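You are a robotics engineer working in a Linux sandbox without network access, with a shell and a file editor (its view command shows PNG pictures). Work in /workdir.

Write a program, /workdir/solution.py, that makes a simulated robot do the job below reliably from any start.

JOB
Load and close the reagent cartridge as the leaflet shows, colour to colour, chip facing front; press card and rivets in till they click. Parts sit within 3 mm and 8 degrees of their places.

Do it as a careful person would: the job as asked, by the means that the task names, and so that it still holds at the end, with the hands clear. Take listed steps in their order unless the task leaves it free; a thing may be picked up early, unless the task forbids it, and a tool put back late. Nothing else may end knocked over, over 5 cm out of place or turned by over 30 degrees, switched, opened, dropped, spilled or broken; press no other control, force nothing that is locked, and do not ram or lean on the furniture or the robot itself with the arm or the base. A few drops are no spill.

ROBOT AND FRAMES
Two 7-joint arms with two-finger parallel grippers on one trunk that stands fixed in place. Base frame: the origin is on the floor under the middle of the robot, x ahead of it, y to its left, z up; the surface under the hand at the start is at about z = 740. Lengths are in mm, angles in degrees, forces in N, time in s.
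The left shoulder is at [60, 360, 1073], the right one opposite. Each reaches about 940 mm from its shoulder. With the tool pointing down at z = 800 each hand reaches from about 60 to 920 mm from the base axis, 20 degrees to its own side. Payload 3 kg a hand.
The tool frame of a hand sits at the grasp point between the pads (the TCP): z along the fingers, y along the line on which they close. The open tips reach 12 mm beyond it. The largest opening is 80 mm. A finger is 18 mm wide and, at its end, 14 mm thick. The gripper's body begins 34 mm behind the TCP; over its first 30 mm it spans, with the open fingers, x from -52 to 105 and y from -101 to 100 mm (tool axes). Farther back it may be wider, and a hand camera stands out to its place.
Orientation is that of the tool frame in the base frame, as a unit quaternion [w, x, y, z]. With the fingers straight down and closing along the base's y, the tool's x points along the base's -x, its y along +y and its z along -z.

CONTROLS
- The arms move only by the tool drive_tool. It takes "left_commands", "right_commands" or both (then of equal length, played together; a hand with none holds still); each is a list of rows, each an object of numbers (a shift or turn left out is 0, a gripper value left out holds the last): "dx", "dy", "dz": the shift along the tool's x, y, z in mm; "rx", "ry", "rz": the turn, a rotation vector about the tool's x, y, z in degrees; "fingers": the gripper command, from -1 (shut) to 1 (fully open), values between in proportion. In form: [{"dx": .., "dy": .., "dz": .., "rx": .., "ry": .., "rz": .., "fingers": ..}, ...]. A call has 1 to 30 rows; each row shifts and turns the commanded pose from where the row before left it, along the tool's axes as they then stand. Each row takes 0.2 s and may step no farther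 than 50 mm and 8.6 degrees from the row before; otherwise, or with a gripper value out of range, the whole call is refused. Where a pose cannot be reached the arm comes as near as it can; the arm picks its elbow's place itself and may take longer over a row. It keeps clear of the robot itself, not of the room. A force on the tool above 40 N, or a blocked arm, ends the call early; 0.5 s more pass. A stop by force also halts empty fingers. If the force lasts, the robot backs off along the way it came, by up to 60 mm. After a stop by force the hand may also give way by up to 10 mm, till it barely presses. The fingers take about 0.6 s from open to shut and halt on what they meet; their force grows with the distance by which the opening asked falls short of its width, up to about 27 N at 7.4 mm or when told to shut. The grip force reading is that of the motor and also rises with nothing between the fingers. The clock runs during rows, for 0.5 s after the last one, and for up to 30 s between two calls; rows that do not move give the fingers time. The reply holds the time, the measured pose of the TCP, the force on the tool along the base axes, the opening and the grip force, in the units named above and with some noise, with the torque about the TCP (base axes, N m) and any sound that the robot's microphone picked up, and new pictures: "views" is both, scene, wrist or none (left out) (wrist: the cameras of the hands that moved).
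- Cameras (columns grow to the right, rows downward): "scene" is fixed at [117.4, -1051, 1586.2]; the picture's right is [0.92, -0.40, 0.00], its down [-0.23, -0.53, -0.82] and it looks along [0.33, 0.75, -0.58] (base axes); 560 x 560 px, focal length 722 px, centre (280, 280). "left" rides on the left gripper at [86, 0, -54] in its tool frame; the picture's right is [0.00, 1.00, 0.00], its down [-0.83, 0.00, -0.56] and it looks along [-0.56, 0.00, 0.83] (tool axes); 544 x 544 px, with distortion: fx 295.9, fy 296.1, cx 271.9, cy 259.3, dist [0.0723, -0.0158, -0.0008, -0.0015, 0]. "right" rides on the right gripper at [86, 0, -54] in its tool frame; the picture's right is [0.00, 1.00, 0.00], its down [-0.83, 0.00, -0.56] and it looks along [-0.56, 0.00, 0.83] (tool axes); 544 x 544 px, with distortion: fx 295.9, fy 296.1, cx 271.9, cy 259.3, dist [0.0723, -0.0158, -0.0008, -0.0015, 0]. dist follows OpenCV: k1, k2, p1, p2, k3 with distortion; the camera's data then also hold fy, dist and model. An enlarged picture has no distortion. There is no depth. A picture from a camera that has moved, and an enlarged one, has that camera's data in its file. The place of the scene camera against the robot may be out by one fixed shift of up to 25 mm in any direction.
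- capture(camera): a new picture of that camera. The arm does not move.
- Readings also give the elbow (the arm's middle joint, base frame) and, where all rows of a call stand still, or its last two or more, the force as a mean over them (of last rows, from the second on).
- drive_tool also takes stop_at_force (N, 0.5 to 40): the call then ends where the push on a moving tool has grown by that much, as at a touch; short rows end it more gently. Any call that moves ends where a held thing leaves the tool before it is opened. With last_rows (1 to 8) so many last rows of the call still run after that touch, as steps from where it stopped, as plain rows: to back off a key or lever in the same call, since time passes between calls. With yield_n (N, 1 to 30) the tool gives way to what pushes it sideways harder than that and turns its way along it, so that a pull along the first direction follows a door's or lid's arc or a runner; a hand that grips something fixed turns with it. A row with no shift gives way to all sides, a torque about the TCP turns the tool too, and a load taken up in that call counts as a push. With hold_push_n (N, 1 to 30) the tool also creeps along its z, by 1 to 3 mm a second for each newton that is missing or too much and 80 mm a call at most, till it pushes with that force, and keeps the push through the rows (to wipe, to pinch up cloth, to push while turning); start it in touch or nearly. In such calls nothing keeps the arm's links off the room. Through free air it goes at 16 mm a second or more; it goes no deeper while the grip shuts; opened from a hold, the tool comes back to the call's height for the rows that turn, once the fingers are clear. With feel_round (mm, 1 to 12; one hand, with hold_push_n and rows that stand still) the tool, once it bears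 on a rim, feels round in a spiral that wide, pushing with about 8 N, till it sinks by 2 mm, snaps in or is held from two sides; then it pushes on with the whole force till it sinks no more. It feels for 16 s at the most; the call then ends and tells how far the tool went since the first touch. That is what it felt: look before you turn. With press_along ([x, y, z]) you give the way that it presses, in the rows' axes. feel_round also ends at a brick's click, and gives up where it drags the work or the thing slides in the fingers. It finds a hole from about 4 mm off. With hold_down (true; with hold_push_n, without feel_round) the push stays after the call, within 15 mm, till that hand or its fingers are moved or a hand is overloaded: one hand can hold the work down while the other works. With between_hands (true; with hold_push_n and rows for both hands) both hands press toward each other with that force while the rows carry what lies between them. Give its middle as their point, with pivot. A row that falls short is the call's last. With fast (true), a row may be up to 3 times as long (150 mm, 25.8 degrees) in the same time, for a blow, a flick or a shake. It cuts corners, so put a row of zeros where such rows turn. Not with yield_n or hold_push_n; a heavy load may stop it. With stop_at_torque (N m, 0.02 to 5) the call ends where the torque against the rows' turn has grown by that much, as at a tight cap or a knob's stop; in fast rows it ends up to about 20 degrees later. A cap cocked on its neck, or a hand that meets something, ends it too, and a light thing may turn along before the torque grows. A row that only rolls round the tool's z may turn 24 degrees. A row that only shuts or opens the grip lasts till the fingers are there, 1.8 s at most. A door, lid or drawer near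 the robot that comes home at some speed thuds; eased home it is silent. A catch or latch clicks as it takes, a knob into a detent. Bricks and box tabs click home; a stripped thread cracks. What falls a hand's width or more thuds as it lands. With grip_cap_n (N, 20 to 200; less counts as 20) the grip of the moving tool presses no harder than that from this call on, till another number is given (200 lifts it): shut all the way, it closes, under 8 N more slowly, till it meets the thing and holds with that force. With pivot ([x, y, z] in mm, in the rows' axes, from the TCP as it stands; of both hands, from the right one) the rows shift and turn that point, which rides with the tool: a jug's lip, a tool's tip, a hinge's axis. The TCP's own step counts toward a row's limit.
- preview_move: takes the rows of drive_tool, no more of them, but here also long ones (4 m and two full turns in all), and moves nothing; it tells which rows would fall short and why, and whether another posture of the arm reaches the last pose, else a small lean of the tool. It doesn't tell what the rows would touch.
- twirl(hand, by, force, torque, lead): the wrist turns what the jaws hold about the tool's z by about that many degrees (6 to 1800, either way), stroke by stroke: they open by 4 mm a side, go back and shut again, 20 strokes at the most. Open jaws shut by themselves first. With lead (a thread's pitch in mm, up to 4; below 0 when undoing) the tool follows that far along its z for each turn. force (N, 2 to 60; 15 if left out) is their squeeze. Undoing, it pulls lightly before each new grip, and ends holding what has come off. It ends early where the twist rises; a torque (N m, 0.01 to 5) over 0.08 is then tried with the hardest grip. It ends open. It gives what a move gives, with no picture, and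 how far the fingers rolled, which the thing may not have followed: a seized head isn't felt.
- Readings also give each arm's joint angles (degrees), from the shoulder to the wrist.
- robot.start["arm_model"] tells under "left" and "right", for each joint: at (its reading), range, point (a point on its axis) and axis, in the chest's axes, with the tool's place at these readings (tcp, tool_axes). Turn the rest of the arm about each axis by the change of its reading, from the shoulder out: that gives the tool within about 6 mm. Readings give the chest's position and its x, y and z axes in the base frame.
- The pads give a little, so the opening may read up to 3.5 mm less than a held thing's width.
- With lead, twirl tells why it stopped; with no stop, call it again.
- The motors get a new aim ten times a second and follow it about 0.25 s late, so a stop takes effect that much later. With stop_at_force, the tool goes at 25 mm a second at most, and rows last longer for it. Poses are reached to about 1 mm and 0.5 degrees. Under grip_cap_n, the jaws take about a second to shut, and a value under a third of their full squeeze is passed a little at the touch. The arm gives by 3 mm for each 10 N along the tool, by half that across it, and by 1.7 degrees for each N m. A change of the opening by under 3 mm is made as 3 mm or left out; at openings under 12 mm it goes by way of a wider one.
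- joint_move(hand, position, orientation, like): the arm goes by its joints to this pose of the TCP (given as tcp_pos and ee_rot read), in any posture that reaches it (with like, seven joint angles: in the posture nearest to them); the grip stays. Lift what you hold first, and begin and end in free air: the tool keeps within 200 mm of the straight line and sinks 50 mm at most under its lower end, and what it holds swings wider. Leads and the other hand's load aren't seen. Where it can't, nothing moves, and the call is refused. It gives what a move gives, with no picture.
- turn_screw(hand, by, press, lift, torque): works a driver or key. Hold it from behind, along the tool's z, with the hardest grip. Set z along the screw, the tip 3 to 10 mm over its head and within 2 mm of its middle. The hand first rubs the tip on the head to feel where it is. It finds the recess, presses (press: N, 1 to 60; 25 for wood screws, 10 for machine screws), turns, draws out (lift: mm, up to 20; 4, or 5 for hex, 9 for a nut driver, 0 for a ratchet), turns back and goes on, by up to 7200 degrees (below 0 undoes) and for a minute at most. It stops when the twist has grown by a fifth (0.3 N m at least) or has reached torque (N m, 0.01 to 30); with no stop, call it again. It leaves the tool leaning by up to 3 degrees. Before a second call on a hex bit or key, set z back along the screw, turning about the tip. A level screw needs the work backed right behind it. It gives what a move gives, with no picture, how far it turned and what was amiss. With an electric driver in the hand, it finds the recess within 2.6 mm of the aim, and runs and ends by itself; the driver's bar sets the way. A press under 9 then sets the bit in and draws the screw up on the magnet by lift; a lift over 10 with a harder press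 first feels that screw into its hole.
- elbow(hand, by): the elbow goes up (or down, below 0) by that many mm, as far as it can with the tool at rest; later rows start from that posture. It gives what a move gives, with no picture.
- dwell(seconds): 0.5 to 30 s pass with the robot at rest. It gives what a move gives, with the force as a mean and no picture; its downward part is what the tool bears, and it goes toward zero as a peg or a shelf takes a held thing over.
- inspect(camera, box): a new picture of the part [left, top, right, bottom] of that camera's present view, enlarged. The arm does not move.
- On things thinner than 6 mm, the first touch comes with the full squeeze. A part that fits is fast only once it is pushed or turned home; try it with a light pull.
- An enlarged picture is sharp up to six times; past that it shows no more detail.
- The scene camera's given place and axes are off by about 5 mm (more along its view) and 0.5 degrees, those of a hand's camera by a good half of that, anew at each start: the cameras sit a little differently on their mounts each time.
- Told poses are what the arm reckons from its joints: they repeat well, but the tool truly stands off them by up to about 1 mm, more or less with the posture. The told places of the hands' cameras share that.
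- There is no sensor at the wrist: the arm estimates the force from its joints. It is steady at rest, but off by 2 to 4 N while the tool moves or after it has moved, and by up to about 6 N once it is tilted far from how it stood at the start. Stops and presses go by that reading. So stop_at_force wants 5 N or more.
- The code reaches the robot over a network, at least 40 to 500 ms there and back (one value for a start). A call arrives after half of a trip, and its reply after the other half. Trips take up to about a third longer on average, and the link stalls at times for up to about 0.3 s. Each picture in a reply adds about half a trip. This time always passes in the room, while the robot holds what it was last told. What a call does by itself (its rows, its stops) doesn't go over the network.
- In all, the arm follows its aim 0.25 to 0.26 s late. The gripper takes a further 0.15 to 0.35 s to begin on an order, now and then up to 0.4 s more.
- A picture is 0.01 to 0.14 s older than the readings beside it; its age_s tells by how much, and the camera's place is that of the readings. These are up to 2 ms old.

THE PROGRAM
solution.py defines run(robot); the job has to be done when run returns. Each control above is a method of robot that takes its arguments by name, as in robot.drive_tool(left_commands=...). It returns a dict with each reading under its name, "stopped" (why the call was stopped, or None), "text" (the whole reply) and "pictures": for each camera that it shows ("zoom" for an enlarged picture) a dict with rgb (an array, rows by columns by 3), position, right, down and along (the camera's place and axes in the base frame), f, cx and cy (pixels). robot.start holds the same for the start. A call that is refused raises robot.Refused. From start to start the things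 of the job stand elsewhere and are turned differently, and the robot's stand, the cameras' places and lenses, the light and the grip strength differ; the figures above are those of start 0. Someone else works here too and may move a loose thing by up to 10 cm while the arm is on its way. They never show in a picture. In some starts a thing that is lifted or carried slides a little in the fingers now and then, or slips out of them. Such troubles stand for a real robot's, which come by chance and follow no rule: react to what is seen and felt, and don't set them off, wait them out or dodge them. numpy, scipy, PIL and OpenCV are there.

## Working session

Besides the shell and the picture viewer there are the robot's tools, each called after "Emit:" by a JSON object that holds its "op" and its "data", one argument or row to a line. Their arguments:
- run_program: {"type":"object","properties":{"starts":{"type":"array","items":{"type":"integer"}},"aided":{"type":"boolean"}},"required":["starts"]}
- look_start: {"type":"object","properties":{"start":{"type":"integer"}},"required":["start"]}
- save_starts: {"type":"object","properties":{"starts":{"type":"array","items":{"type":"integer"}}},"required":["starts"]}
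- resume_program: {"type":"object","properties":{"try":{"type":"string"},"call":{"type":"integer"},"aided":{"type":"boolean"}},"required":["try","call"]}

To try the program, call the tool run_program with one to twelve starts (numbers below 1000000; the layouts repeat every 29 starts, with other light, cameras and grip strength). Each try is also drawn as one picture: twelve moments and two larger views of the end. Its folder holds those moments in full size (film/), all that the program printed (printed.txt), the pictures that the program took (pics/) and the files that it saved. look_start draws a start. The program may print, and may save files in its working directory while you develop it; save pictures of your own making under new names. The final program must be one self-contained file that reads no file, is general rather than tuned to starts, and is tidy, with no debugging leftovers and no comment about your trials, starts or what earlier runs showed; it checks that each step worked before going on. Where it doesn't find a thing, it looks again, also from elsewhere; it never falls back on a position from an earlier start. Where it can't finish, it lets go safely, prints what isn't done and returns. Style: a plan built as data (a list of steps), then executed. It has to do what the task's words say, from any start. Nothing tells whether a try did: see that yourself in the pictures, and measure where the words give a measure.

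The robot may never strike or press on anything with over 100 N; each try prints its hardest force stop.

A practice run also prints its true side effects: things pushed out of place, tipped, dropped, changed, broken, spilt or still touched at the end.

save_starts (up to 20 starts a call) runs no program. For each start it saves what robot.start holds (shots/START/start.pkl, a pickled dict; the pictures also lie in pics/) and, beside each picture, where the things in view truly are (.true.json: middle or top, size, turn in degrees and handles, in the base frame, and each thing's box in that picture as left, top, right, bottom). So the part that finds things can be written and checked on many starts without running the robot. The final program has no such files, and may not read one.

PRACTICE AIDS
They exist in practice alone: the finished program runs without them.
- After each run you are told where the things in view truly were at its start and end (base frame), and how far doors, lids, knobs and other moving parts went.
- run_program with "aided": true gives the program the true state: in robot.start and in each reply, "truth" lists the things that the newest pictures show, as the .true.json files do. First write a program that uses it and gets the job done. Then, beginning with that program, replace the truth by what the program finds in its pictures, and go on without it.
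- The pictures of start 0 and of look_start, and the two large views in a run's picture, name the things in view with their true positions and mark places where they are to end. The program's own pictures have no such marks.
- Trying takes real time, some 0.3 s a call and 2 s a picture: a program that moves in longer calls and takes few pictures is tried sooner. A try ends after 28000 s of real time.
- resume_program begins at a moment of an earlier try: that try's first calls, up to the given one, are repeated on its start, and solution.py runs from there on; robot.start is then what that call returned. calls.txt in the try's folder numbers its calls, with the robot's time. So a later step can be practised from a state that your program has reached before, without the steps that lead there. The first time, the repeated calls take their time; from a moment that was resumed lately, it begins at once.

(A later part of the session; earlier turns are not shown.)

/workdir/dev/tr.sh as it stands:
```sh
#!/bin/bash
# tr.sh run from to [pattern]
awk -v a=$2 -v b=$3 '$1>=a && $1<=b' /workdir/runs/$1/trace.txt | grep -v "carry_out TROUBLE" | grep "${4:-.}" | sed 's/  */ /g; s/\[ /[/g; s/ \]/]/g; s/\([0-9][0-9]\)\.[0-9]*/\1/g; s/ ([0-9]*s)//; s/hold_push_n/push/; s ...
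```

```bash
cd /workdir && for s in 66 31 41 48 61 40; do echo "== $s"; grep -E "DROP|FAILED|CLOSELY|DRAG|TROUBLE" runs/030_start$s/trace.txt | cut -c1-150 | uniq | head -50; done
```

```text
== 66
 103 DROP black tank 13/19 [-58.8  14.7 105.4]
 103 aim TROUBLE a move was stopped: the held thing left the tool
 103 carry_out TROUBLE a move was stopped: the held thing left the tool
 164 DROP red vial 7/21 [ 149.9 -150.    49.5]
 164 aim TROUBLE a move was stopped: the held thing left the tool
 164 carry_out TROUBLE a move was stopped: the held thing left the tool
 208 DROP green vial 8/25 [ 243.6 -161.2   44.8]
 208 aim TROUBLE a move was stopped: the held thing left the tool
 208 carry_out TROUBLE a move was stopped: the held thing left the tool
 288 DROP blue vial 8/16 [ 36.6 -98.1  85.3]
 288 aim TROUBLE a move was stopped: the held thing left the tool
 288 carry_out TROUBLE a move was stopped: the held thing left the tool
 347 DROP brown vial 5/21 [ 182.  -144.1   45.6]
 347 aim TROUBLE a move was stopped: the held thing left the tool
 347 carry_out TROUBLE a move was stopped: the held thing left the tool
 376 DROP chip card 4/17 [-174.4  -91.6   52.5]
 376 aim TROUBLE a move was stopped: the held thing left the tool
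 376 carry_out TROUBLE a move was stopped: the held thing left the tool
 422 DROP library tube 16/35 [-112.1  -94.5   44.5]
 422 aim TROUBLE a move was stopped: the held thing left the tool
 422 carry_out TROUBLE a move was stopped: the held thing left the tool
 436 DROP library tube 16/25 [-89.3 -77.8  68.7]
 436 aim TROUBLE a move was stopped: the held thing left the tool
 436 carry_out TROUBLE a move was stopped: the held thing left the tool
== 31
 110 pick TROUBLE the fingers are 1 mm apart where the cream tank should be between them
 110 carry_out TROUBLE the fingers are 1 mm apart where the cream tank should be between them
 192 DROP pink vial 32/41 [ 286.2 -175.9   46.9]
 192 aim TROUBLE a move was stopped: the held thing left the tool
 192 carry_out TROUBLE a move was stopped: the held thing left the tool
 203 DROP green vial 20/35 [ 298.7 -174.    35.2]
 203 aim TROUBLE a move was stopped: the held thing left the tool
 203 carry_out TROUBLE a move was stopped: the held thing left the tool
 235 CLOSELY green vial None
 461 DROP chip card 8/17 [-85.1 -79.4  64.8]
 461 aim TROUBLE a move was stopped: the held thing left the tool
 461 carry_out TROUBLE a move was stopped: the held thing left the tool
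 571 DROP back right rivet 13/25 [-319.    24.5   26.6]
 571 aim TROUBLE a move was stopped: the held thing left the tool
 571 carry_out TROUBLE a move was stopped: the held thing left the tool
 659 DROP front right rivet 11/16 [ -60.1 -179.8   27.6]
 659 aim TROUBLE a move was stopped: the held thing left the tool
 659 carry_out TROUBLE a move was stopped: the held thing left the tool
 673 DROP front right rivet 4/17 [ -52.3 -171.8   33.4]
 673 aim TROUBLE a move was stopped: the held thing left the tool
 673 carry_out TROUBLE a move was stopped: the held thing left the tool
== 41
 164 DROP yellow vial 16/21 [ 67.7  26.3 104.1]
 164 aim TROUBLE a move was stopped: the held thing left the tool
 164 carry_out TROUBLE a move was stopped: the held thing left the tool
 195 DROP green vial 15/22 [ 91.5 -13.8 102.6]
 195 aim TROUBLE a move was stopped: the held thing left the tool
 195 carry_out TROUBLE a move was stopped: the held thing left the tool
 201 DRAG green vial right c21.3 [111.4 -70.9   8.1] t88.6 [ 111.4 -118.9    8.1] t88.6
 212 DRAG green vial right c22.0 [114.8 -85.4   8.1] t88.6 [ 114.8 -101.4    8.1] t88.6
 224 DRAG green vial right c32.8 [120.9 -73.3   8.1] t88.6 [ 120.9 -105.3    8.1] t88.6
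 295 DROP blue vial 8/17 [ 45.4 -74.   75.1]
 295 aim TROUBLE a move was stopped: the held thing left the tool
 295 carry_out TROUBLE a move was stopped: the held thing left the tool
 372 DROP chip card 7/17 [-113.8  -93.9   52.2]
 372 aim TROUBLE a move was stopped: the held thing left the tool
 372 carry_out TROUBLE a move was stopped: the held thing left the tool
 390 DROP library tube 2/11 [-135.8  -79.6   70.6]
 390 aim TROUBLE a move was stopped: the held thing left the tool
 390 carry_out TROUBLE a move was stopped: the held thing left the tool
 396 DRAG chip card left c39.0 [-114.   -52.1    5. ] t90.1 [-84.5 -64.3   5. ] t90.1
 408 DRAG chip card left c29.0 [-99.5 -57.4   6.5] t92.3 [ -62.7 -146.1    6.5] t92.3
 422 DRAG chip card left c31.9 [-99.2 -65.4   2.1] t90.0 [-76.6 -88.    2.1] t90.0
 436 DRAG chip card left c36.5 [-84.4 -79.    2.1] t90.0 [-152.2 -146.9    2.1] t90.0
 495 DRAG library tube right c10.8 [-155.   -77.6    5.5] t88.2 [-155.  -173.6    5.5] t88.2
 507 DRAG library tube right c17.9 [-154.9  -93.5    5.5] t88.2 [-154.9 -165.5    5.5] t88.2
 608 CLOSELY back left rivet None
 755 CLOSELY back left rivet None
 900 CLOSELY back left rivet None
1056 CLOSELY back left rivet None
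1178 FAILED the back left rivet is nowhere to be seen
== 48
  87 DROP teal tank 13/22 [-136.7   12.2  109.7]
  87 aim TROUBLE a move was stopped: the held thing left the tool
  87 carry_out TROUBLE a move was stopped: the held thing left the tool
 119 CLOSELY teal tank [-160.6    1.8    6.9] t42.5
 244 DROP orange vial 8/21 [126.9 -88.2  48.4]
 244 aim TROUBLE a move was stopped: the held thing left the tool
 244 carry_out TROUBLE a move was stopped: the held thing left the tool
 318 DROP purple vial 10/23 [ 175.7 -160.4   45.2]
 318 aim TROUBLE a move was stopped: the held thing left the tool
 318 carry_out TROUBLE a move was stopped: the held thing left the tool
 366 DROP brown vial 5/11 [ 95.7 -26.1 109.8]
 366 aim TROUBLE a move was stopped: the held thing left the tool
 366 carry_out TROUBLE a move was stopped: the held thing left the tool
 375 pick TROUBLE the brown vial has shifted
 375 carry_out TROUBLE the brown vial has shifted
 404 DROP chip card 11/17 [-42.4 -37.8  94.4]
 404 aim TROUBLE a move was stopped: the held thing left the tool
 404 carry_out TROUBLE a move was stopped: the held thing left the tool
 423 DROP library tube 11/19 [-100.5  -63.8   80.9]
 423 aim TROUBLE a move was stopped: the held thing left the tool
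 423 carry_out TROUBLE a move was stopped: the held thing left the tool
 446 DRAG chip card right c37.7 [-29.5 -66.8  -5.9] t0.3 [-13.5 -66.8  -5.9] t0.3
 462 DRAG chip card right c50.6 [-13.8 -68.2  31.6] t179.1 [  2.2 -68.2  31.6] t179.1
 483 pick TROUBLE the fingers met something on their way to the chip card
 483 carry_out TROUBLE the fingers met something on their way to the chip card
 492 DRAG chip card right c59.2 [  0.6 -66.8  30.2] t179.4 [ 16.6 -66.8  30.2] t179.4
 517 pick TROUBLE the fingers are 0 mm apart where the chip card should be between them
 517 carry_out TROUBLE the fingers are 0 mm apart where the chip card should be between them
 527 DRAG chip card left c67.4 [  9.7 -68.9  29.7] t179.9 [ 25.7 -68.9  29.7] t179.9
 543 DRAG chip card left c75.1 [ 23.8 -66.9  29.4] t179.7 [ 39.8 -66.9  29.4] t179.7
 560 DRAG chip card left c83.0 [ 38.9 -66.   29.8] t179.8 [ 54.9 -66.   29.8] t179.8
 576 DRAG chip card left c91.0 [ 54.5 -65.   29.5] t179.5 [ 69.3 -71.1  29.5] t179.5
 678 DROP cover 13/17 [-0.5  0.3 88.5]
 678 aim TROUBLE a move was stopped: the held thing left the tool
 678 carry_out TROUBLE a move was stopped: the held thing left the tool
 826 DRAG back left rivet right c8.6 [-225.6 -200.4    8.7] t90.0 [-225.6 -216.4    8.7] t90.0
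== 61
  96 DROP black tank 3/12 [-116.    16.2  109.8]
  96 aim TROUBLE a move was stopped: the held thing left the tool
  96 carry_out TROUBLE a move was stopped: the held thing left the tool
 174 DROP orange vial 10/19 [ 57.4 -51.8  87.6]
 174 aim TROUBLE a move was stopped: the held thing left the tool
 174 carry_out TROUBLE a move was stopped: the held thing left the tool
 188 DROP yellow vial 7/21 [119.2  -1.1 105.2]
 188 aim TROUBLE a move was stopped: the held thing left the tool
 188 carry_out TROUBLE a move was stopped: the held thing left the tool
 321 DROP yellow vial 6/25 [314.6 -99.1  66.1]
 321 aim TROUBLE a move was stopped: the held thing left the tool
 321 carry_out TROUBLE a move was stopped: the held thing left the tool
 431 aim TROUBLE a move was stopped in row 14 (right hand): the held thing left the tool
 431 carry_out TROUBLE a move was stopped in row 14 (right hand): the held thing left the tool
 462 DROP chip card 8/17 [-87.2 -79.3  64.1]
 462 aim TROUBLE a move was stopped: the held thing left the tool
 462 carry_out TROUBLE a move was stopped: the held thing left the tool
 480 DROP library tube 4/11 [-105.8  -78.3   92.7]
 480 aim TROUBLE a move was stopped: the held thing left the tool
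 480 carry_out TROUBLE a move was stopped: the held thing left the tool
 514 DROP chip card 30/38 [-41.7 -66.3  73.5]
 514 aim TROUBLE a move was stopped: the held thing left the tool
 514 carry_out TROUBLE a move was stopped: the held thing left the tool
 557 DRAG chip card left c16.1 [-41.  -78.3   2. ] t82.2 [-52.3 -89.6   2. ] t82.2
 575 pick TROUBLE the fingers are 0 mm apart where the chip card should be between them
 575 carry_out TROUBLE the fingers are 0 mm apart where the chip card should be between them
 588 pick TROUBLE the fingers are 0 mm apart where the chip card should be between them
 588 carry_out TROUBLE the fingers are 0 mm apart where the chip card should be between them
 602 pick TROUBLE the fingers are 0 mm apart where the chip card should be between them
 602 carry_out TROUBLE the fingers are 0 mm apart where the chip card should be between them
 608 DRAG chip card right c22.2 [-43.6 -80.4   2. ] t82.9 [-32.3 -91.7   2. ] t82.9
 629 pick TROUBLE the fingers are 0 mm apart where the chip card should be between them
 629 carry_out TROUBLE the fingers are 0 mm apart where the chip card should be between them
 644 pick TROUBLE the fingers are 0 mm apart where the chip card should be between them
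 644 carry_out TROUBLE the fingers are 0 mm apart where the chip card should be between them
 658 pick TROUBLE the fingers are 1 mm apart where the chip card should be between them
 658 carry_out TROUBLE the fingers are 1 mm apart where the chip card should be between them
 673 pick TROUBLE the fingers are 0 mm apart where the chip card should be between them
 673 carry_out TROUBLE the fingers are 0 mm apart where the chip card should be between them
 687 pick TROUBLE the fingers are 0 mm apart where the chip card should be between them
 687 carry_out TROUBLE the fingers are 0 mm apart where the chip card should be between them
 693 DRAG chip card left c30.6 [-41.4 -82.8   2. ] t83.4 [-26.6 -89.    2. ] t83.4
 705 DRAG chip card left c38.4 [-38.3 -83.3   2. ] t83.4 [-53.1 -89.4   2. ] t83.4
 718 FAILED the chip card is not in its seat
 754 DROP cover 9/15 [ 0.9  0.5 94.9]
 754 aim TROUBLE a move was stopped: the held thing left the tool
 754 carry_out TROUBLE a move was stopped: the held thing left the tool
 787 DROP front left rivet 10/23 [-167.8  -94.2   44.9]
 787 aim TROUBLE a move was stopped: the held thing left the tool
 787 carry_out TROUBLE a move was stopped: the held thing left the tool
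== 40
 158 DROP yellow vial 6/21 [135.9 -76.2  59.8]
 158 aim TROUBLE a move was stopped: the held thing left the tool
 158 carry_out TROUBLE a move was stopped: the held thing left the tool
 187 DROP green vial 11/16 [ 94.9  26.2 105.4]
 187 aim TROUBLE a move was stopped: the held thing left the tool
 187 carry_out TROUBLE a move was stopped: the held thing left the tool
 193 DRAG green vial left c12.2 [143.5 -83.3   8.3] t88.6 [132.1 -94.7   8.3] t88.6
 267 DROP purple vial 13/21 [ 63.8 -54.9  85.2]
 267 aim TROUBLE a move was stopped: the held thing left the tool
 267 carry_out TROUBLE a move was stopped: the held thing left the tool
 329 DROP chip card 10/17 [-41.6 -57.8  88. ]
 329 aim TROUBLE a move was stopped: the held thing left the tool
 329 carry_out TROUBLE a move was stopped: the held thing left the tool
 401 DROP chip card 7/31 [154.1 -83.8  49.4]
 401 aim TROUBLE a move was stopped: the held thing left the tool
 401 carry_out TROUBLE a move was stopped: the held thing left the tool
 469 DROP back left rivet 11/30 [-231.7  -25.9   25.7]
 469 aim TROUBLE a move was stopped: the held thing left the tool
 469 carry_out TROUBLE a move was stopped: the held thing left the tool
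 580 DRAG front left rivet left c11.8 [-264.3 -140.4    8.7] t90.0 [-308.6 -122.     8.7] t90.0
```

```bash
cd /workdir && W=170 dev/tr.sh 030_start41 366 610 | grep -v "fit " | head -110
```

```text
 372 DROP chip card 7/17 [-113 -93 52]
 372 aim TROUBLE a move was stopped: the held thing left the tool
 378 find_parts 2 pics; [(chip card, [-109 -76 -5.7] t1.7)] doubt [chip card]
 382 sure [(26, 0.61), (25, 0.61), (19, 0.63), (19, 0.62)]
 382 MOVE library tube left c1.4 grip 0 tilt 1 0 from [-180 -93 2.] t1.0 SEAT
 390 DROP library tube 2/11 [-135 -79 70]
 390 aim TROUBLE a move was stopped: the held thing left the tool
 396 find_parts 2 pics; [(chip card, [-114 -52 5.] t90), (library tube, [-155 -77 5.] t88)] doubt []
 396 DRAG chip card left c39 [-114 -52 5.] t90 [-84 -64 5.] t90
 401 . [drag] {} [-86 -65 20] F [-1.9, -2.7, 1.0] w 0.0 touch
 403 . [drag] {} [-62 -75 18] F [-1.0, -2.9, 3.8] w 0.0 touch
 408 find_parts 2 pics; [(chip card, [-99 -57 3.3] t92)] doubt []
 408 DRAG chip card left c29 [-99 -57 6.5] t92 [-62 -146 6.5] t92
 413 . [drag] {} [-83 -70 19] F [-0.1, -2.0, -0.4] w 0.0 touch
 415 . [drag] {} [-49 -151 16] F [0.9, 0.7, 6.1] w 0.0 thud 
 422 find_parts 2 pics; [(chip card, [-99 -65 1.3] t92), (cover, [30 -199 0.1] t0.3), (back left rivet, None)] doubt []
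 422 DRAG chip card left c31 [-99 -65 2.1] t90 [-76 -88 2.1] t90
 427 . [drag] {} [-81 -65 18] F [0.8, -2.3, 1.2] w 0.0 touch
 429 . [drag] {} [-67 -80 18] F [-0.6, -1.3, 0.7] w 0.0 touch
 432 unwind left [-11 17 35 128 -57 25 -103] [35 14 -12 131 -36 17 -116]
 436 find_parts 2 pics; [(chip card, [-84 -79 0.] t89), (back left rivet, None)] doubt []
 436 DRAG chip card left c36 [-84 -79 2.1] t90 [-152 -146 2.1] t90
 440 . [drag] {} [-66 -81 16] F [-1.2, -2.3, 1.2] w 0.0 touch
 442 . [drag] {} [-90 -104 16] F [0.6, -0.7, 0.6] w 0.0 touch
 447 find_parts 2 pics; [(chip card, [-108 -102 3.9] t91), (back left rivet, None)] doubt []
 447 MOVE chip card right c11 grip 23 tilt 0 0 from [-108 -102 2.] t90 to [242 35 2.] t90
 457 grip card [0.6 -0. 0.7] [-0. 0.4 0.] q 0.85
 459 lower True err [0.2 -0.3 0.8] w 35
 465 find_parts 2 pics; [(chip card, [243 35 0.1] t88), (back left rivet, None)] doubt []
 465 MOVE chip card right c3.2 grip 9 tilt 31 59 from [243 35 2.1] t90 SEAT
 475 grip card [-0.3 -0. -0.2] [-0. -0.6 0.] q 0.82
 477 lower True err [0.3 -0.3 1.7] w 29
 481 unwind right [5 39 42 106 -117 47 -60] [93 57 -68 106 -60 -6 -63]
 485 find_parts 2 pics; [(chip card, [-42 -36 24] t1.9), (back left rivet, None)] doubt []
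 485 PRESS chip card
 491 . [push_in] {push: 16} [-42 -36 68] F [-0.9, -4.3, 14] w 0.0 snap 
 495 DRAG library tube right c10 [-155 -77 5.5] t88 [-155 -173 5.5] t88
 499 . [drag] {} [-125 -77 25] F [-0.8, -1.5, 1.8] w 0.0 touch
 507 find_parts 2 pics; [(library tube, [-154 -93 4.9] t88), (back left rivet, None)] doubt []
 507 DRAG library tube right c17 [-154 -93 5.5] t88 [-154 -165 5.5] t88
 511 . [drag] {} [-125 -93 25] F [-0.3, -2.1, 0.6] w 0.0 touch
 518 find_parts 2 pics; [(library tube, [-155 -115 5.4] t88), (back left rivet, None)] doubt []
 518 MOVE library tube right c12 grip 43 tilt 2 1 from [-155 -115 5.5] t88 to [237 38 5.7] t88
 527 grip tube [0.1 -0.2 0.4] [0.3 0.1 -0.1] q 0.78
 529 lower True err [0.7 0.8 0.9] w 44
 535 find_parts 2 pics; [(library tube, [237 38 4.5] t88), (back left rivet, [265 -53 33] t178)] doubt [back left rivet]
 539 sure [(-2, 0.35)]
 539 MOVE library tube right c3.3 grip 6 tilt 28 60 from [237 38 5.6] t88 SEAT
 549 grip tube [-0.4 0. -0.5] [-0. 0. -0.] q 0.79
 551 lower True err [0.5 0.2 1.6] w 12
 565 inspect [0.9 -0.2 0.8] [0.5 0.1 1.] [0.3 0.8 1.5] [0.5 0.6 1.2] [0.3 0.5 0.5] [0.9 0.6 1.] [0.6 0.4 0.8] [0.4 0.8 0.9] [0.5 0.5 0.8] [0.1 0.5 0.4] [0.5 0.6 0.8] [0.2
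 565 MOVE cover left c1.0 grip 0 tilt 0 0 from [30 -200 0.2] t0.0 SEAT
 574 grip cover [-0.1 -0. 0.6] [-0. -0.5 -0.1] q 0.74
 576 lower True err [0. -0.8 0.] w 13
 584 find_parts 2 pics; [(back left rivet, None)] doubt []
 600 find_parts 10 pics; [(back left rivet, None)] doubt []
 608 CLOSELY back left rivet None
```

```bash
cd /workdir && W=170 dev/tr.sh 030_start61 505 720 | head -90
```

```text
 508 fit spot_check CARD shown 1.00 q 0.96 [0.3 -0.4 -0.1] [0. -0. -0.1]
 514 DROP chip card 30/38 [-41 -66 73]
 514 aim TROUBLE a move was stopped: the held thing left the tool
 520 find_parts 2 pics; [(chip card, [-40 -78 -0.1] t81)] doubt []
 520 MOVE library tube right c11 grip 39 tilt 2 1 from [-149 -87 5.5] t88 to [219 -191 5.8] t88
 524 fit spot_check TUBE shown 1.00 q 0.90 [-0.4 -0.4 0.3] [0. -0. 0.1]
 530 grip tube [0.2 -0.2 -0.] [0.1 0. -0.1] q 0.84
 532 lower True err [-0.5 -0. -0.] w 44
 538 find_parts 2 pics; [(library tube, [219 -191 4.5] t88)] doubt []
 538 MOVE library tube left c3.2 grip 6 tilt 28 60 from [219 -191 5.4] t88 SEAT
 540 unwind right [-41 -5 56 139 6 44 51] [16 -3 0 140 0 43 55]
 544 fit spot_check TUBE shown 1.00 q 0.93 [-1.1 0.7 -0.3] [0.2 0.4 0.5]
 551 grip tube [0.1 -0. 0.2] [0. -0.3 0.] q 0.78
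 551 fit measure_seat CARTRIDGE shown 0.06 q 0.73 [0.1 -0.2 -0.] [0. 0. 0.]
 553 lower True err [0.5 -0.2 0.5] w 12
 557 fit spot_check TUBE shown 0.83 q 0.91 [0. 0.5 0.3] [-0.2 0.3 0.]
 557 misfit [0.5 -1.1 0.4]
 557 DRAG chip card left c16 [-41 -78 2.] t82 [-52 -89 2.] t82
 560 fit spot_check CARD shown 0.61 q 0.98 [-0.2 0.3 -0.1] [0.1 0. 0.2]
 561 . [drag] {} [-39 -66 17] F [-1.8, -0.2, 1.6] w 0.0 touch
 568 find_parts 2 pics; [(chip card, [-42 -81 4.] t91)] doubt []
 568 MOVE chip card left c10 grip 17 tilt 29 31 from [-42 -81 7.4] t91 to [183 -185 2.1] t90
 571 fit spot_check CARD shown 1.00 q 0.67 [-0.3 -2.4 -0.1] [0.5 0.2 1.3]
 575 pick TROUBLE the fingers are 0 mm apart where the chip card should be between them
 575 pick TROUBLE the fingers are 0 mm apart where the chip card should be between them
 581 find_parts 2 pics; [(chip card, [-42 -80 3.8] t92)] doubt []
 581 MOVE chip card left c11 grip 17 tilt 29 31 from [-42 -80 7.4] t92 to [183 -185 2.1] t90
 584 fit spot_check CARD shown 1.00 q 0.63 [-0.4 -2.8 -0.1] [0.3 0.2 1.4]
 588 pick TROUBLE the fingers are 0 mm apart where the chip card should be between them
 588 pick TROUBLE the fingers are 0 mm apart where the chip card should be between them
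 594 find_parts 2 pics; [(chip card, [-42 -80 2.5] t90)] doubt []
 594 MOVE chip card right c11 grip 17 tilt 30 31 from [-42 -80 6.6] t90 to [218 -180 2.1] t90
 598 fit spot_check CARD shown 1.00 q 0.55 [-1. -1.9 -0.1] [0.2 -0.1 -0.2]
 602 pick TROUBLE the fingers are 0 mm apart where the chip card should be between them
 602 pick TROUBLE the fingers are 0 mm apart where the chip card should be between them
 608 find_parts 2 pics; [(chip card, [-43 -80 1.8] t88)] doubt []
 608 DRAG chip card right c22 [-43 -80 2.] t82 [-32 -91 2.] t82
 612 fit spot_check CARD shown 0.62 q 0.95 [-0. -0.2 0.1] [0. -0.1 -0.5]
 613 . [drag] {} [-44 -62 19] F [-0.7, 0.2, 2.4] w 0.0 touch
 621 find_parts 2 pics; [(chip card, [-42 -82 2.4] t89)] doubt []
 621 MOVE chip card right c11 grip 19 tilt 42 42 from [-42 -82 6.] t89 to [183 -185 2.1] t90
 625 fit spot_check CARD shown 1.00 q 0.72 [-0.1 -1.3 -0.1] [0.1 -0. 0.2]
 629 pick TROUBLE the fingers are 0 mm apart where the chip card should be between them
 629 pick TROUBLE the fingers are 0 mm apart where the chip card should be between them
 633 unwind right [9 24 26 115 -86 29 -77] [62 25 -32 117 -62 11 -85]
 637 find_parts 2 pics; [(chip card, [-42 -82 3.] t90)] doubt []
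 637 MOVE chip card right c11 grip 17 tilt 30 31 from [-42 -82 6.7] t90 to [218 -180 2.1] t90
 640 fit spot_check CARD shown 1.00 q 0.81 [0. -1.5 0.] [1.2 0.1 -0.3]
 644 pick TROUBLE the fingers are 0 mm apart where the chip card should be between them
 644 pick TROUBLE the fingers are 0 mm apart where the chip card should be between them
 650 find_parts 2 pics; [(chip card, [-42 -82 3.4] t90)] doubt []
 650 MOVE chip card right c11 grip 19 tilt 41 42 from [-42 -82 6.7] t90 to [183 -185 2.1] t90
 654 fit spot_check CARD shown 1.00 q 0.72 [0.4 -0.2 -0.1] [0. -0. 0.8]
 658 pick TROUBLE the fingers are 1 mm apart where the chip card should be between them
 658 pick TROUBLE the fingers are 1 mm apart where the chip card should be between them
 664 find_parts 2 pics; [(chip card, [-42 -82 3.1] t90)] doubt []
 664 MOVE chip card left c12 grip 19 tilt 41 42 from [-42 -82 6.8] t90 to [-422 -60 -5.9] t90
 669 fit spot_check CARD shown 1.00 q 0.64 [0.6 0.4 -0.2] [0. 0. 0.2]
 673 pick TROUBLE the fingers are 0 mm apart where the chip card should be between them
 673 pick TROUBLE the fingers are 0 mm apart where the chip card should be between them
 679 find_parts 2 pics; [(chip card, [-41 -82 3.] t90)] doubt []
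 679 MOVE chip card left c11 grip 19 tilt 41 42 from [-41 -82 6.8] t90 to [-422 -60 -5.9] t90
 683 fit spot_check CARD shown 1.00 q 0.70 [-0.3 0.6 -0.1] [-0. 0. 0.3]
 687 pick TROUBLE the fingers are 0 mm apart where the chip card should be between them
 687 pick TROUBLE the fingers are 0 mm apart where the chip card should be between them
 693 find_parts 2 pics; [(chip card, [-41 -82 -0.1] t82)] doubt []
 693 DRAG chip card left c30 [-41 -82 2.] t83 [-26 -89 2.] t83
 697 fit spot_check CARD shown 0.64 q 0.97 [-0.4 0.9 -0.1] [0. -0.1 0.5]
 698 . [drag] {} [-40 -65 18] F [0.6, 0.1, 0.2] w 0.0 touch
 700 . [drag] {} [-37 -65 18] F [0.0, -0.5, 1.7] w 0.0 touch
 705 find_parts 2 pics; [(chip card, [-38 -83 0.2] t81)] doubt []
 705 DRAG chip card left c38 [-38 -83 2.] t83 [-53 -89 2.] t83
 709 fit spot_check CARD shown 0.64 q 0.97 [-0.1 1.3 -0.1] [0.1 0. 0.4]
 710 . [drag] {} [-37 -65 18] F [0.3, 0.4, 1.4] w 0.0 touch
 718 find_parts 2 pics; [(chip card, [-47 -87 -0.6] t90)] doubt []
 718 FAILED the chip card is not in its seat
```

```bash
cd /workdir && cat src/j_plan.py src/m_run.py
```

```text
# ---------------------------------------------------------------- choosing grips

HOVER = 65.0         # how far above its grip the hand waits and looks
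ONE_HALT = 18.0      # what it counts that a part will have to be set down and taken once more
HANDY = np.array([500, 0, TABLE_HEIGHT])     # a place that both hands reach with ease


@dataclass
class Move:
    """One hand takes a part at the start pose and lets go of it at the goal (poses of the part, base axes)."""
    cost: float
    part: Part
    arm: Arm
    grip: Grip
    start: np.ndarray
    goal: np.ndarray
    seats: bool = False
    drags: bool = False
    held: np.ndarray = None      # the tool's pose in the part's axes, as last measured


def alike(kind, matrix):
    """The poses in which the part looks as it does in this one; a round one that lies has its x axis up."""
    first = 0 if kind.symmetry or abs(matrix[2, 2]) > 0.999 else heading(matrix[2, :2])
    step = kind.symmetry or (15 if abs(matrix[2, 2]) > 0.8 else 360)
    return np.array([matrix @ turn("z", first + spin) for spin in range(0, 360, step)])


def grounded(bench, part):
    """The part's pose, settled on what bears it, which takes the small errors out of its measured height and tilt.

    One that sticks in a hole is left as it was measured.
    """
    shape = part.shape
    for holder in [*part.kind.holders, raised(part.seat, part.kind.catch)]:
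        away = bench.local(part.middle) - moved(holder, shape.centre)
        if norm(away) < 5:
            return raised(part.pose, -away[2])
    middle = moved(part.pose, shape.skin.mean(0))
    levers = moved(part.pose, np.r_[shape.skin, shape.corners]) - middle
    points = middle + levers - 1.5 * unit(levers * [1, 1, 0])
    tops = np.array([solid.top(points[:, :2]) for solid in bench.obstacles(part)])
    if (tops.max(0) > points[:, 2] + 4.5).mean() > 0.02:
        return part.pose
    gaps = points[:, 2] - np.where(tops < points[:, 2] + 4.5, tops, 0).max(0, initial=0)
    for sway in (0.12, 0):
        rest = linprog([1, 0, 0], np.c_[-np.ones(len(gaps)), -levers[:, 1], levers[:, 0]], gaps,
                       bounds=[(-4, 5), (-sway, sway), (-sway, sway)])
        if rest.success and rest.x[0] > -3.9 and abs(rest.x[1:]).max() < 0.11:
            return nudged(part.pose, np.r_[0, 0, rest.x, 0], middle)
    return part.pose


def least_opening(hold, tools):
    """How far the fingers must open to come straight down round the part."""
    return hold.width and min(hold.width + 5 + 45 * abs(tools[..., 2, 1]).max(), 80)


def holds(bench, poses, choices, obstacles):
    """For each choice of (arm, grip) that fits any of the part's poses among the obstacles: the cost with each."""
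    tightness = {}
    for hold in dict.fromkeys(hold for _, hold in choices):
        tools = poses @ hold.tool
        heel = abs(tools[:, 2, 1])
        level = (tools[:, 2, 2] < -0.25) & (heel < np.clip(heel.min() + 0.05, 0.24, 0.6))
        tightness[hold] = np.where(level, 3 * heel, np.inf)
        if level.any():
            points, needs = hand_skin(least_opening(hold, tools[level]))
            tightness[hold][level] += crowding(carried(tools[level], points), needs, obstacles)
    found = {}
    for arm in bench.hands:
        own = [hold for other, hold in choices if other is arm]
        costs = np.reshape([tightness[hold] for hold in own], (len(own), len(poses)))
        fits = np.isfinite(costs)
        if fits.any():
            tools = np.array([poses @ hold.tool for hold in own])[fits]
            costs[fits] += bench.effort(arm, np.r_[tools, raised(tools, HOVER)], obstacles).reshape(2, -1).max(0)
            found.update({(arm, hold): row for hold, row in zip(own, costs) if np.isfinite(row).any()})
    return found


def best_of(found, poses):
    """For each choice, its least cost and the pose that goes with it."""
    return {choice: (costs.min(), poses[costs.argmin()]) for choice, costs in found.items() if costs.min() < np.inf}


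def dislike(part, arm, hold):
    return hold.penalty + 0.4 * arm.parked + 0.5 * part.mishaps.count((arm, hold)) ** 2


def joined(part, starts, goals, **more):
    """The cheapest move with a choice that fits at both ends, or None."""
    return cheapest(Move(starts[choice][0] + cost + dislike(part, *choice), part, *choice, starts[choice][1], goal, **more)
                    for choice, (cost, goal) in goals.items() if choice in starts)


def cheapest(moves):
    return min(filter(None, moves), key=lambda move: move.cost, default=None)


def free_spots(bench, part):
    """A few points far apart on which the part can be set down with room about it."""
    grid = np.array(list(itertools.product(range(-440, 441, 20), range(-200, 61, 20), [-100.0])))
    points = moved(bench.frame, grid)
    room = np.min([solid.clearance(points) for solid in bench.obstacles(part) if solid.high[2] > bench.frame[2, 3] + 2], 0)
    inward = -MAT.clearance(grid)
    room[abs(inward) < part.shape.radius + 12] = 0
    points[:, 2] = bench.frame[2, 3] - MAT_THICKNESS * (inward < 0)
    merit, spots = np.minimum(room, 90) + 15 * (inward > 0), []
    while len(spots) < 7 and room.max() > part.shape.radius + 15:
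        spots.append(points[np.where(room > part.shape.radius + 15, merit, -1).argmax()])
        room[norm(points - spots[-1], axis=1) < 120] = 0
    return spots


def halts(bench, part):
    """The places where the part can be left on its way: the poses that it may have there, and what that costs."""
    turns = np.array([turn("z", yaw) for yaw in range(0, 360, 20)])
    start = (part.trace if part.pose is None else part.pose)[:3, 3]
    return [(pose(spot + stance[:3, 3]) @ turns @ resting(part.shape, stance),
             3 + (norm(spot - start) + norm(spot - bench.frame[:3, 3])) / 500)
            for spot in free_spots(bench, part) for stance in part.kind.stances]


def suited(part, choices, goal):
    """The choices with which the part may be brought to that pose.

    The card's back does not show which end is its top: taken from there, it is toppled over and not stood up.
    """
    if part.kind is not CARDS or abs(goal[2, 2]) < 0.5:
        return choices
    return [(arm, hold) for arm, hold in choices if hold.tool[1, 2] * (1 if topples(goal) else -1) < 0.3]


def topples(matrix):
    return abs(matrix[2, :3]).max() < 0.99


def seat_goals(bench, part, choices):
    """For the choices that can put the part into its seat, the cost and the pose."""
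    poses = alike(part.kind, raised(bench.frame @ part.seat, part.kind.catch))
    return best_of(holds(bench, poses, suited(part, choices, poses[0]), bench.obstacles(part)), poses)


def all_choices(bench, part):
    return list(itertools.product(bench.hands, part.kind.grips))


def plan_onward(bench, part, starts, may_seat=True, must_gain=False):
    """The best move from those starts: into the seat, or else to a place from which the next grip leads on."""
    moves = [joined(part, starts, seat_goals(bench, part, starts), seats=True) if may_seat else None]
    if moves[0] and moves[0].cost < 7:
        return moves[0]
    obstacles, choices = bench.obstacles(part), all_choices(bench, part)
    remaining = {(arm, hold): ONE_HALT for arm, hold in choices if hold.penalty < 1}
    remaining.update({choice: cost for choice, (cost, _) in seat_goals(bench, part, choices).items()})
    present = min(cost + dislike(part, *choice) + remaining.get(choice, 2 * ONE_HALT) for choice, (cost, _) in starts.items())
    for poses, cost in halts(bench, part):
        drops = holds(bench, poses, suited(part, starts, poses[0]), obstacles)
        onward = np.full(len(poses), 3 * ONE_HALT)
        if topples(poses[0]):
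            onward[:] = (0.5 if part.kind is CARDS else 1.5) * ONE_HALT
        elif drops:
            for choice, costs in holds(bench, poses, remaining, obstacles).items():
                onward = np.minimum(onward, costs + choice[1].penalty + remaining[choice])
        if must_gain:
            onward[onward > present - 3] = np.inf
        moves.append(joined(part, starts, best_of({choice: row + cost + onward for choice, row in drops.items()}, poses)))
    return cheapest(moves)


def starts_for(bench, part, *without):
    """The ways to take the part where it is, were those other parts gone."""
    poses = alike(part.kind, grounded(bench, part))
    obstacles = bench.obstacles(part, *without) + part.shape.at(poses[0])
    return best_of(holds(bench, poses, all_choices(bench, part), obstacles), poses)


def plan_move(bench, part, may_seat=True):
    starts = starts_for(bench, part)
    return plan_onward(bench, part, starts, may_seat, must_gain=may_seat) if starts else None


def plan_room(bench, part):
    """A move that takes away a neighbour for which the fingers cannot get at the part."""
    near = [other for other in bench.parts
            if other is not part and other.kind.stances and other.pose is not None and not bench.is_seated(other)]
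    near = sorted(near, key=lambda other: norm(other.middle - part.middle))[:5]
    for count in range(len(near) + 1):
        if starts_for(bench, part, *near[:count]):
            return plan_move(bench, near[count - 1], may_seat=False) if count else None
    return None


def touches(bench, part, start):
    """The best few ways to lay the shut fingertips on the part: on the middle of its top, or toward one side."""
    points = moved(start, part.shape.skin)
    top = points[points[:, 2] > points[:, 2].max() - 3]
    sides = np.argsort(top @ bench.frame[:3, :3] @ circle(4).T, axis=0)[:1 + len(top) // 3]
    spots = [(top.mean(0), 0), *[(point, 2) for point in top[sides].mean(0)]]
    tips = [Grip(inv(start) @ pose(point, bench.frame[:3, :3]) @ turn("z", yaw) @ turn("y", lean) @ FINGERS_DOWN
                 @ shift(-x, -y, -12), 0, penalty + norm([lean / 2, x, y]) / 10)
            for lean, x in ((0, 0), (0, -7), (0, 7), (15, 5), (25, -9), (45, -9), (65, -9), (-25, 9))
            for point, penalty in spots for y in (0, -10, 10) for yaw in np.arange(0, 360, 22.5)]
    found = best_of(holds(bench, start[None], list(itertools.product(bench.hands, tips)), bench.obstacles(part)), [start])
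    return dict(sorted(found.items(), key=lambda item: item[1][0] + item[0][1].penalty)[:10])


def plan_drag(bench, part):
    """A move that draws a part out of a tight or far place, if need be shoving loose things aside with it."""
    start, obstacles = grounded(bench, part), bench.obstacles(part)
    fixed = bench.obstacles(*[other for other in bench.parts if other is part or not bench.is_seated(other)])
    starts = touches(bench, part, start)
    lengths = np.arange(8, 129, 8)
    ways = lengths[:, None, None] * circle(16) @ bench.frame[:3, :3].T
    poses = np.array([pose(way) @ start for way in ways.reshape(-1, 3)])

    def worst_so_far(values):
        return np.maximum.accumulate(values.reshape(ways.shape[:2])).ravel()

    stuck, bumps = (np.isinf(worst_so_far(crowding(carried(poses, part.shape.skin), -1.5, solids)))
                    for solids in (fixed, obstacles))
    first, middles = moved(start, part.shape.centre), carried(poses, part.shape.centre[None])[:, 0]
    costs = 7 + 8 * part.dragged + lengths.repeat(16) * (1 / 30 + 0.25 * bumps + 1.5 * stuck)
    sound = np.isin(lengths, (16, 32, 48, 72, 96, 128)).repeat(16) & (costs < costs.min() + 50)
    sound &= bench.local(1.5 * middles - 0.5 * first)[:, 1] > min(-245, bench.local(first)[1])
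    onward = np.where(sound, 30 + (norm(middles - HANDY, axis=1) - norm(first - HANDY)) / 20, np.inf)
    for spin in inv(start) @ alike(part.kind, start)[:2]:
        for which, solids in ((sound & ~bumps, obstacles), (sound & bumps, fixed)):
            found = holds(bench, poses[which] @ spin, all_choices(bench, part), solids) if which.any() else {}
            onward[which] = np.min([onward[which], *[row + 3 * hold.penalty for (_, hold), row in found.items()]], axis=0)
    goals = {choice: worst_so_far(row) + costs + onward for choice, row in holds(bench, poses, starts, obstacles).items()}
    return joined(part, starts, best_of(goals, poses), drags=True)


def next_move(bench, parts):
    """A move that brings one of the parts on, the first if it is easy; failing that, one that makes room."""
    moves = []
    for part in parts:
        moves.append(plan_move(bench, part))
        if moves[-1] and moves[-1].cost < 5:
            return moves[-1]
    move = cheapest(moves)
    if move and len(move.part.mishaps) > 1 and abs(move.start[2, 2]) < 0.5:
        return cheapest([move, plan_drag(bench, move.part)])
    move = move or next(filter(None, (plan(bench, part) for plan in (plan_room, plan_drag) for part in parts)), None)
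    if move is None:
        parts[0].lose()
        raise Trouble(f"no grip fits on the {parts[0].name}")
    return move


# ---------------------------------------------------------------- the job

PATIENCE = 7000.0        # s on the robot's clock, after which nothing more is tried


def is_done(bench, part):
    return bench.is_seated(part) and (part.clicked or not part.kind.catch)


def awaits_click(bench, part):
    aside, above, turned_by = bench.misfit(part)
    return bool(part.kind.catch) and aside < 6 and above < part.kind.catch + 5 and turned_by < 12


@contextmanager
def attempt(bench):
    """After a mishap, say what it was and leave the hand ready to go on."""
    try:
        yield
    except Trouble as trouble:
        print(f"Trying again: {trouble}.")
        recover(bench)


def clear_back(bench):
    """Bring forward what lies behind the cartridge, while a hand can still reach over it."""
    for part in bench.parts:
        with attempt(bench):
            if part.pose is not None and abs(bench.local(part.middle)[0]) < 130 and bench.local(part.middle)[1] > 55:
                move = plan_move(bench, part, may_seat=False)
                if move:
                    carry_out(bench, move)


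def load(bench, *parts):
    """Bring the parts into their seats, going on from whatever is found after a mishap."""
    for _ in range(10 + 4 * len(parts)):
        if max(arm.clock for arm in bench.arms) > PATIENCE:
            break
        with attempt(bench):
            search(bench, parts)
            left = [part for part in parts if part.pose is not None and not is_done(bench, part)]
            if not left:
                break
            unpressed = [part for part in left if awaits_click(bench, part)]
            if unpressed:
                press_home(bench, unpressed[0])
            else:
                move = next_move(bench, left)
                (drag if move.drags else carry_out)(bench, move)
    for part in parts:
        if not is_done(bench, part):
            raise Trouble(f"the {part.name} is {'nowhere to be seen' if part.pose is None else 'not in its seat'}")


def check(bench, *parts):
    """Look the parts over, and put right those that are not in their seats."""
    inspect_seats(bench, parts)
    load(bench, *parts)


def clear_hands(bench):
    for arm in bench.arms:
        bench.park(arm)


TANK_NAMES = [f"{colour} tank" for colour in BAYS]
VIAL_NAMES = [f"{colour} vial" for colour in WELLS]
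RIVET_NAMES = [f"{corner} rivet" for corner in POSTS]
PLAN = [
    ("find the cartridge", set_up, []),
    ("find the parts", survey, []),
    ("clear the space behind the cartridge", clear_back, []),
    ("load the tanks", load, TANK_NAMES),
    ("load the back row of vials", load, VIAL_NAMES[:4]),
    ("load the front row of vials", load, VIAL_NAMES[4:]),
    ("press in the card and load the tube", load, ["chip card", "library tube"]),
    ("check the load", check, [*TANK_NAMES, *VIAL_NAMES, "chip card", "library tube"]),
    ("put on the cover", load, ["cover"]),
    ("press in the rivets", load, RIVET_NAMES),
    ("check the cover and the rivets", check, ["cover", *RIVET_NAMES]),
    ("take the hands away", clear_hands, []),
]


def run(robot):
    parts = {part.name: part for part in make_parts()}
    bench = Bench(robot, list(parts.values()))
    for number, (title, action, names) in enumerate(PLAN):
        try:
            action(bench, *[parts[name] for name in names])
        except (Trouble, robot.Refused) as trouble:
            print(f"Stopped: {trouble}. Not done: {'; '.join(step[0] for step in PLAN[number:])}.")
            with suppress(Trouble, robot.Refused):
                recover(bench)
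                clear_hands(bench)
            return
        print(f"Done: {title}.")
```

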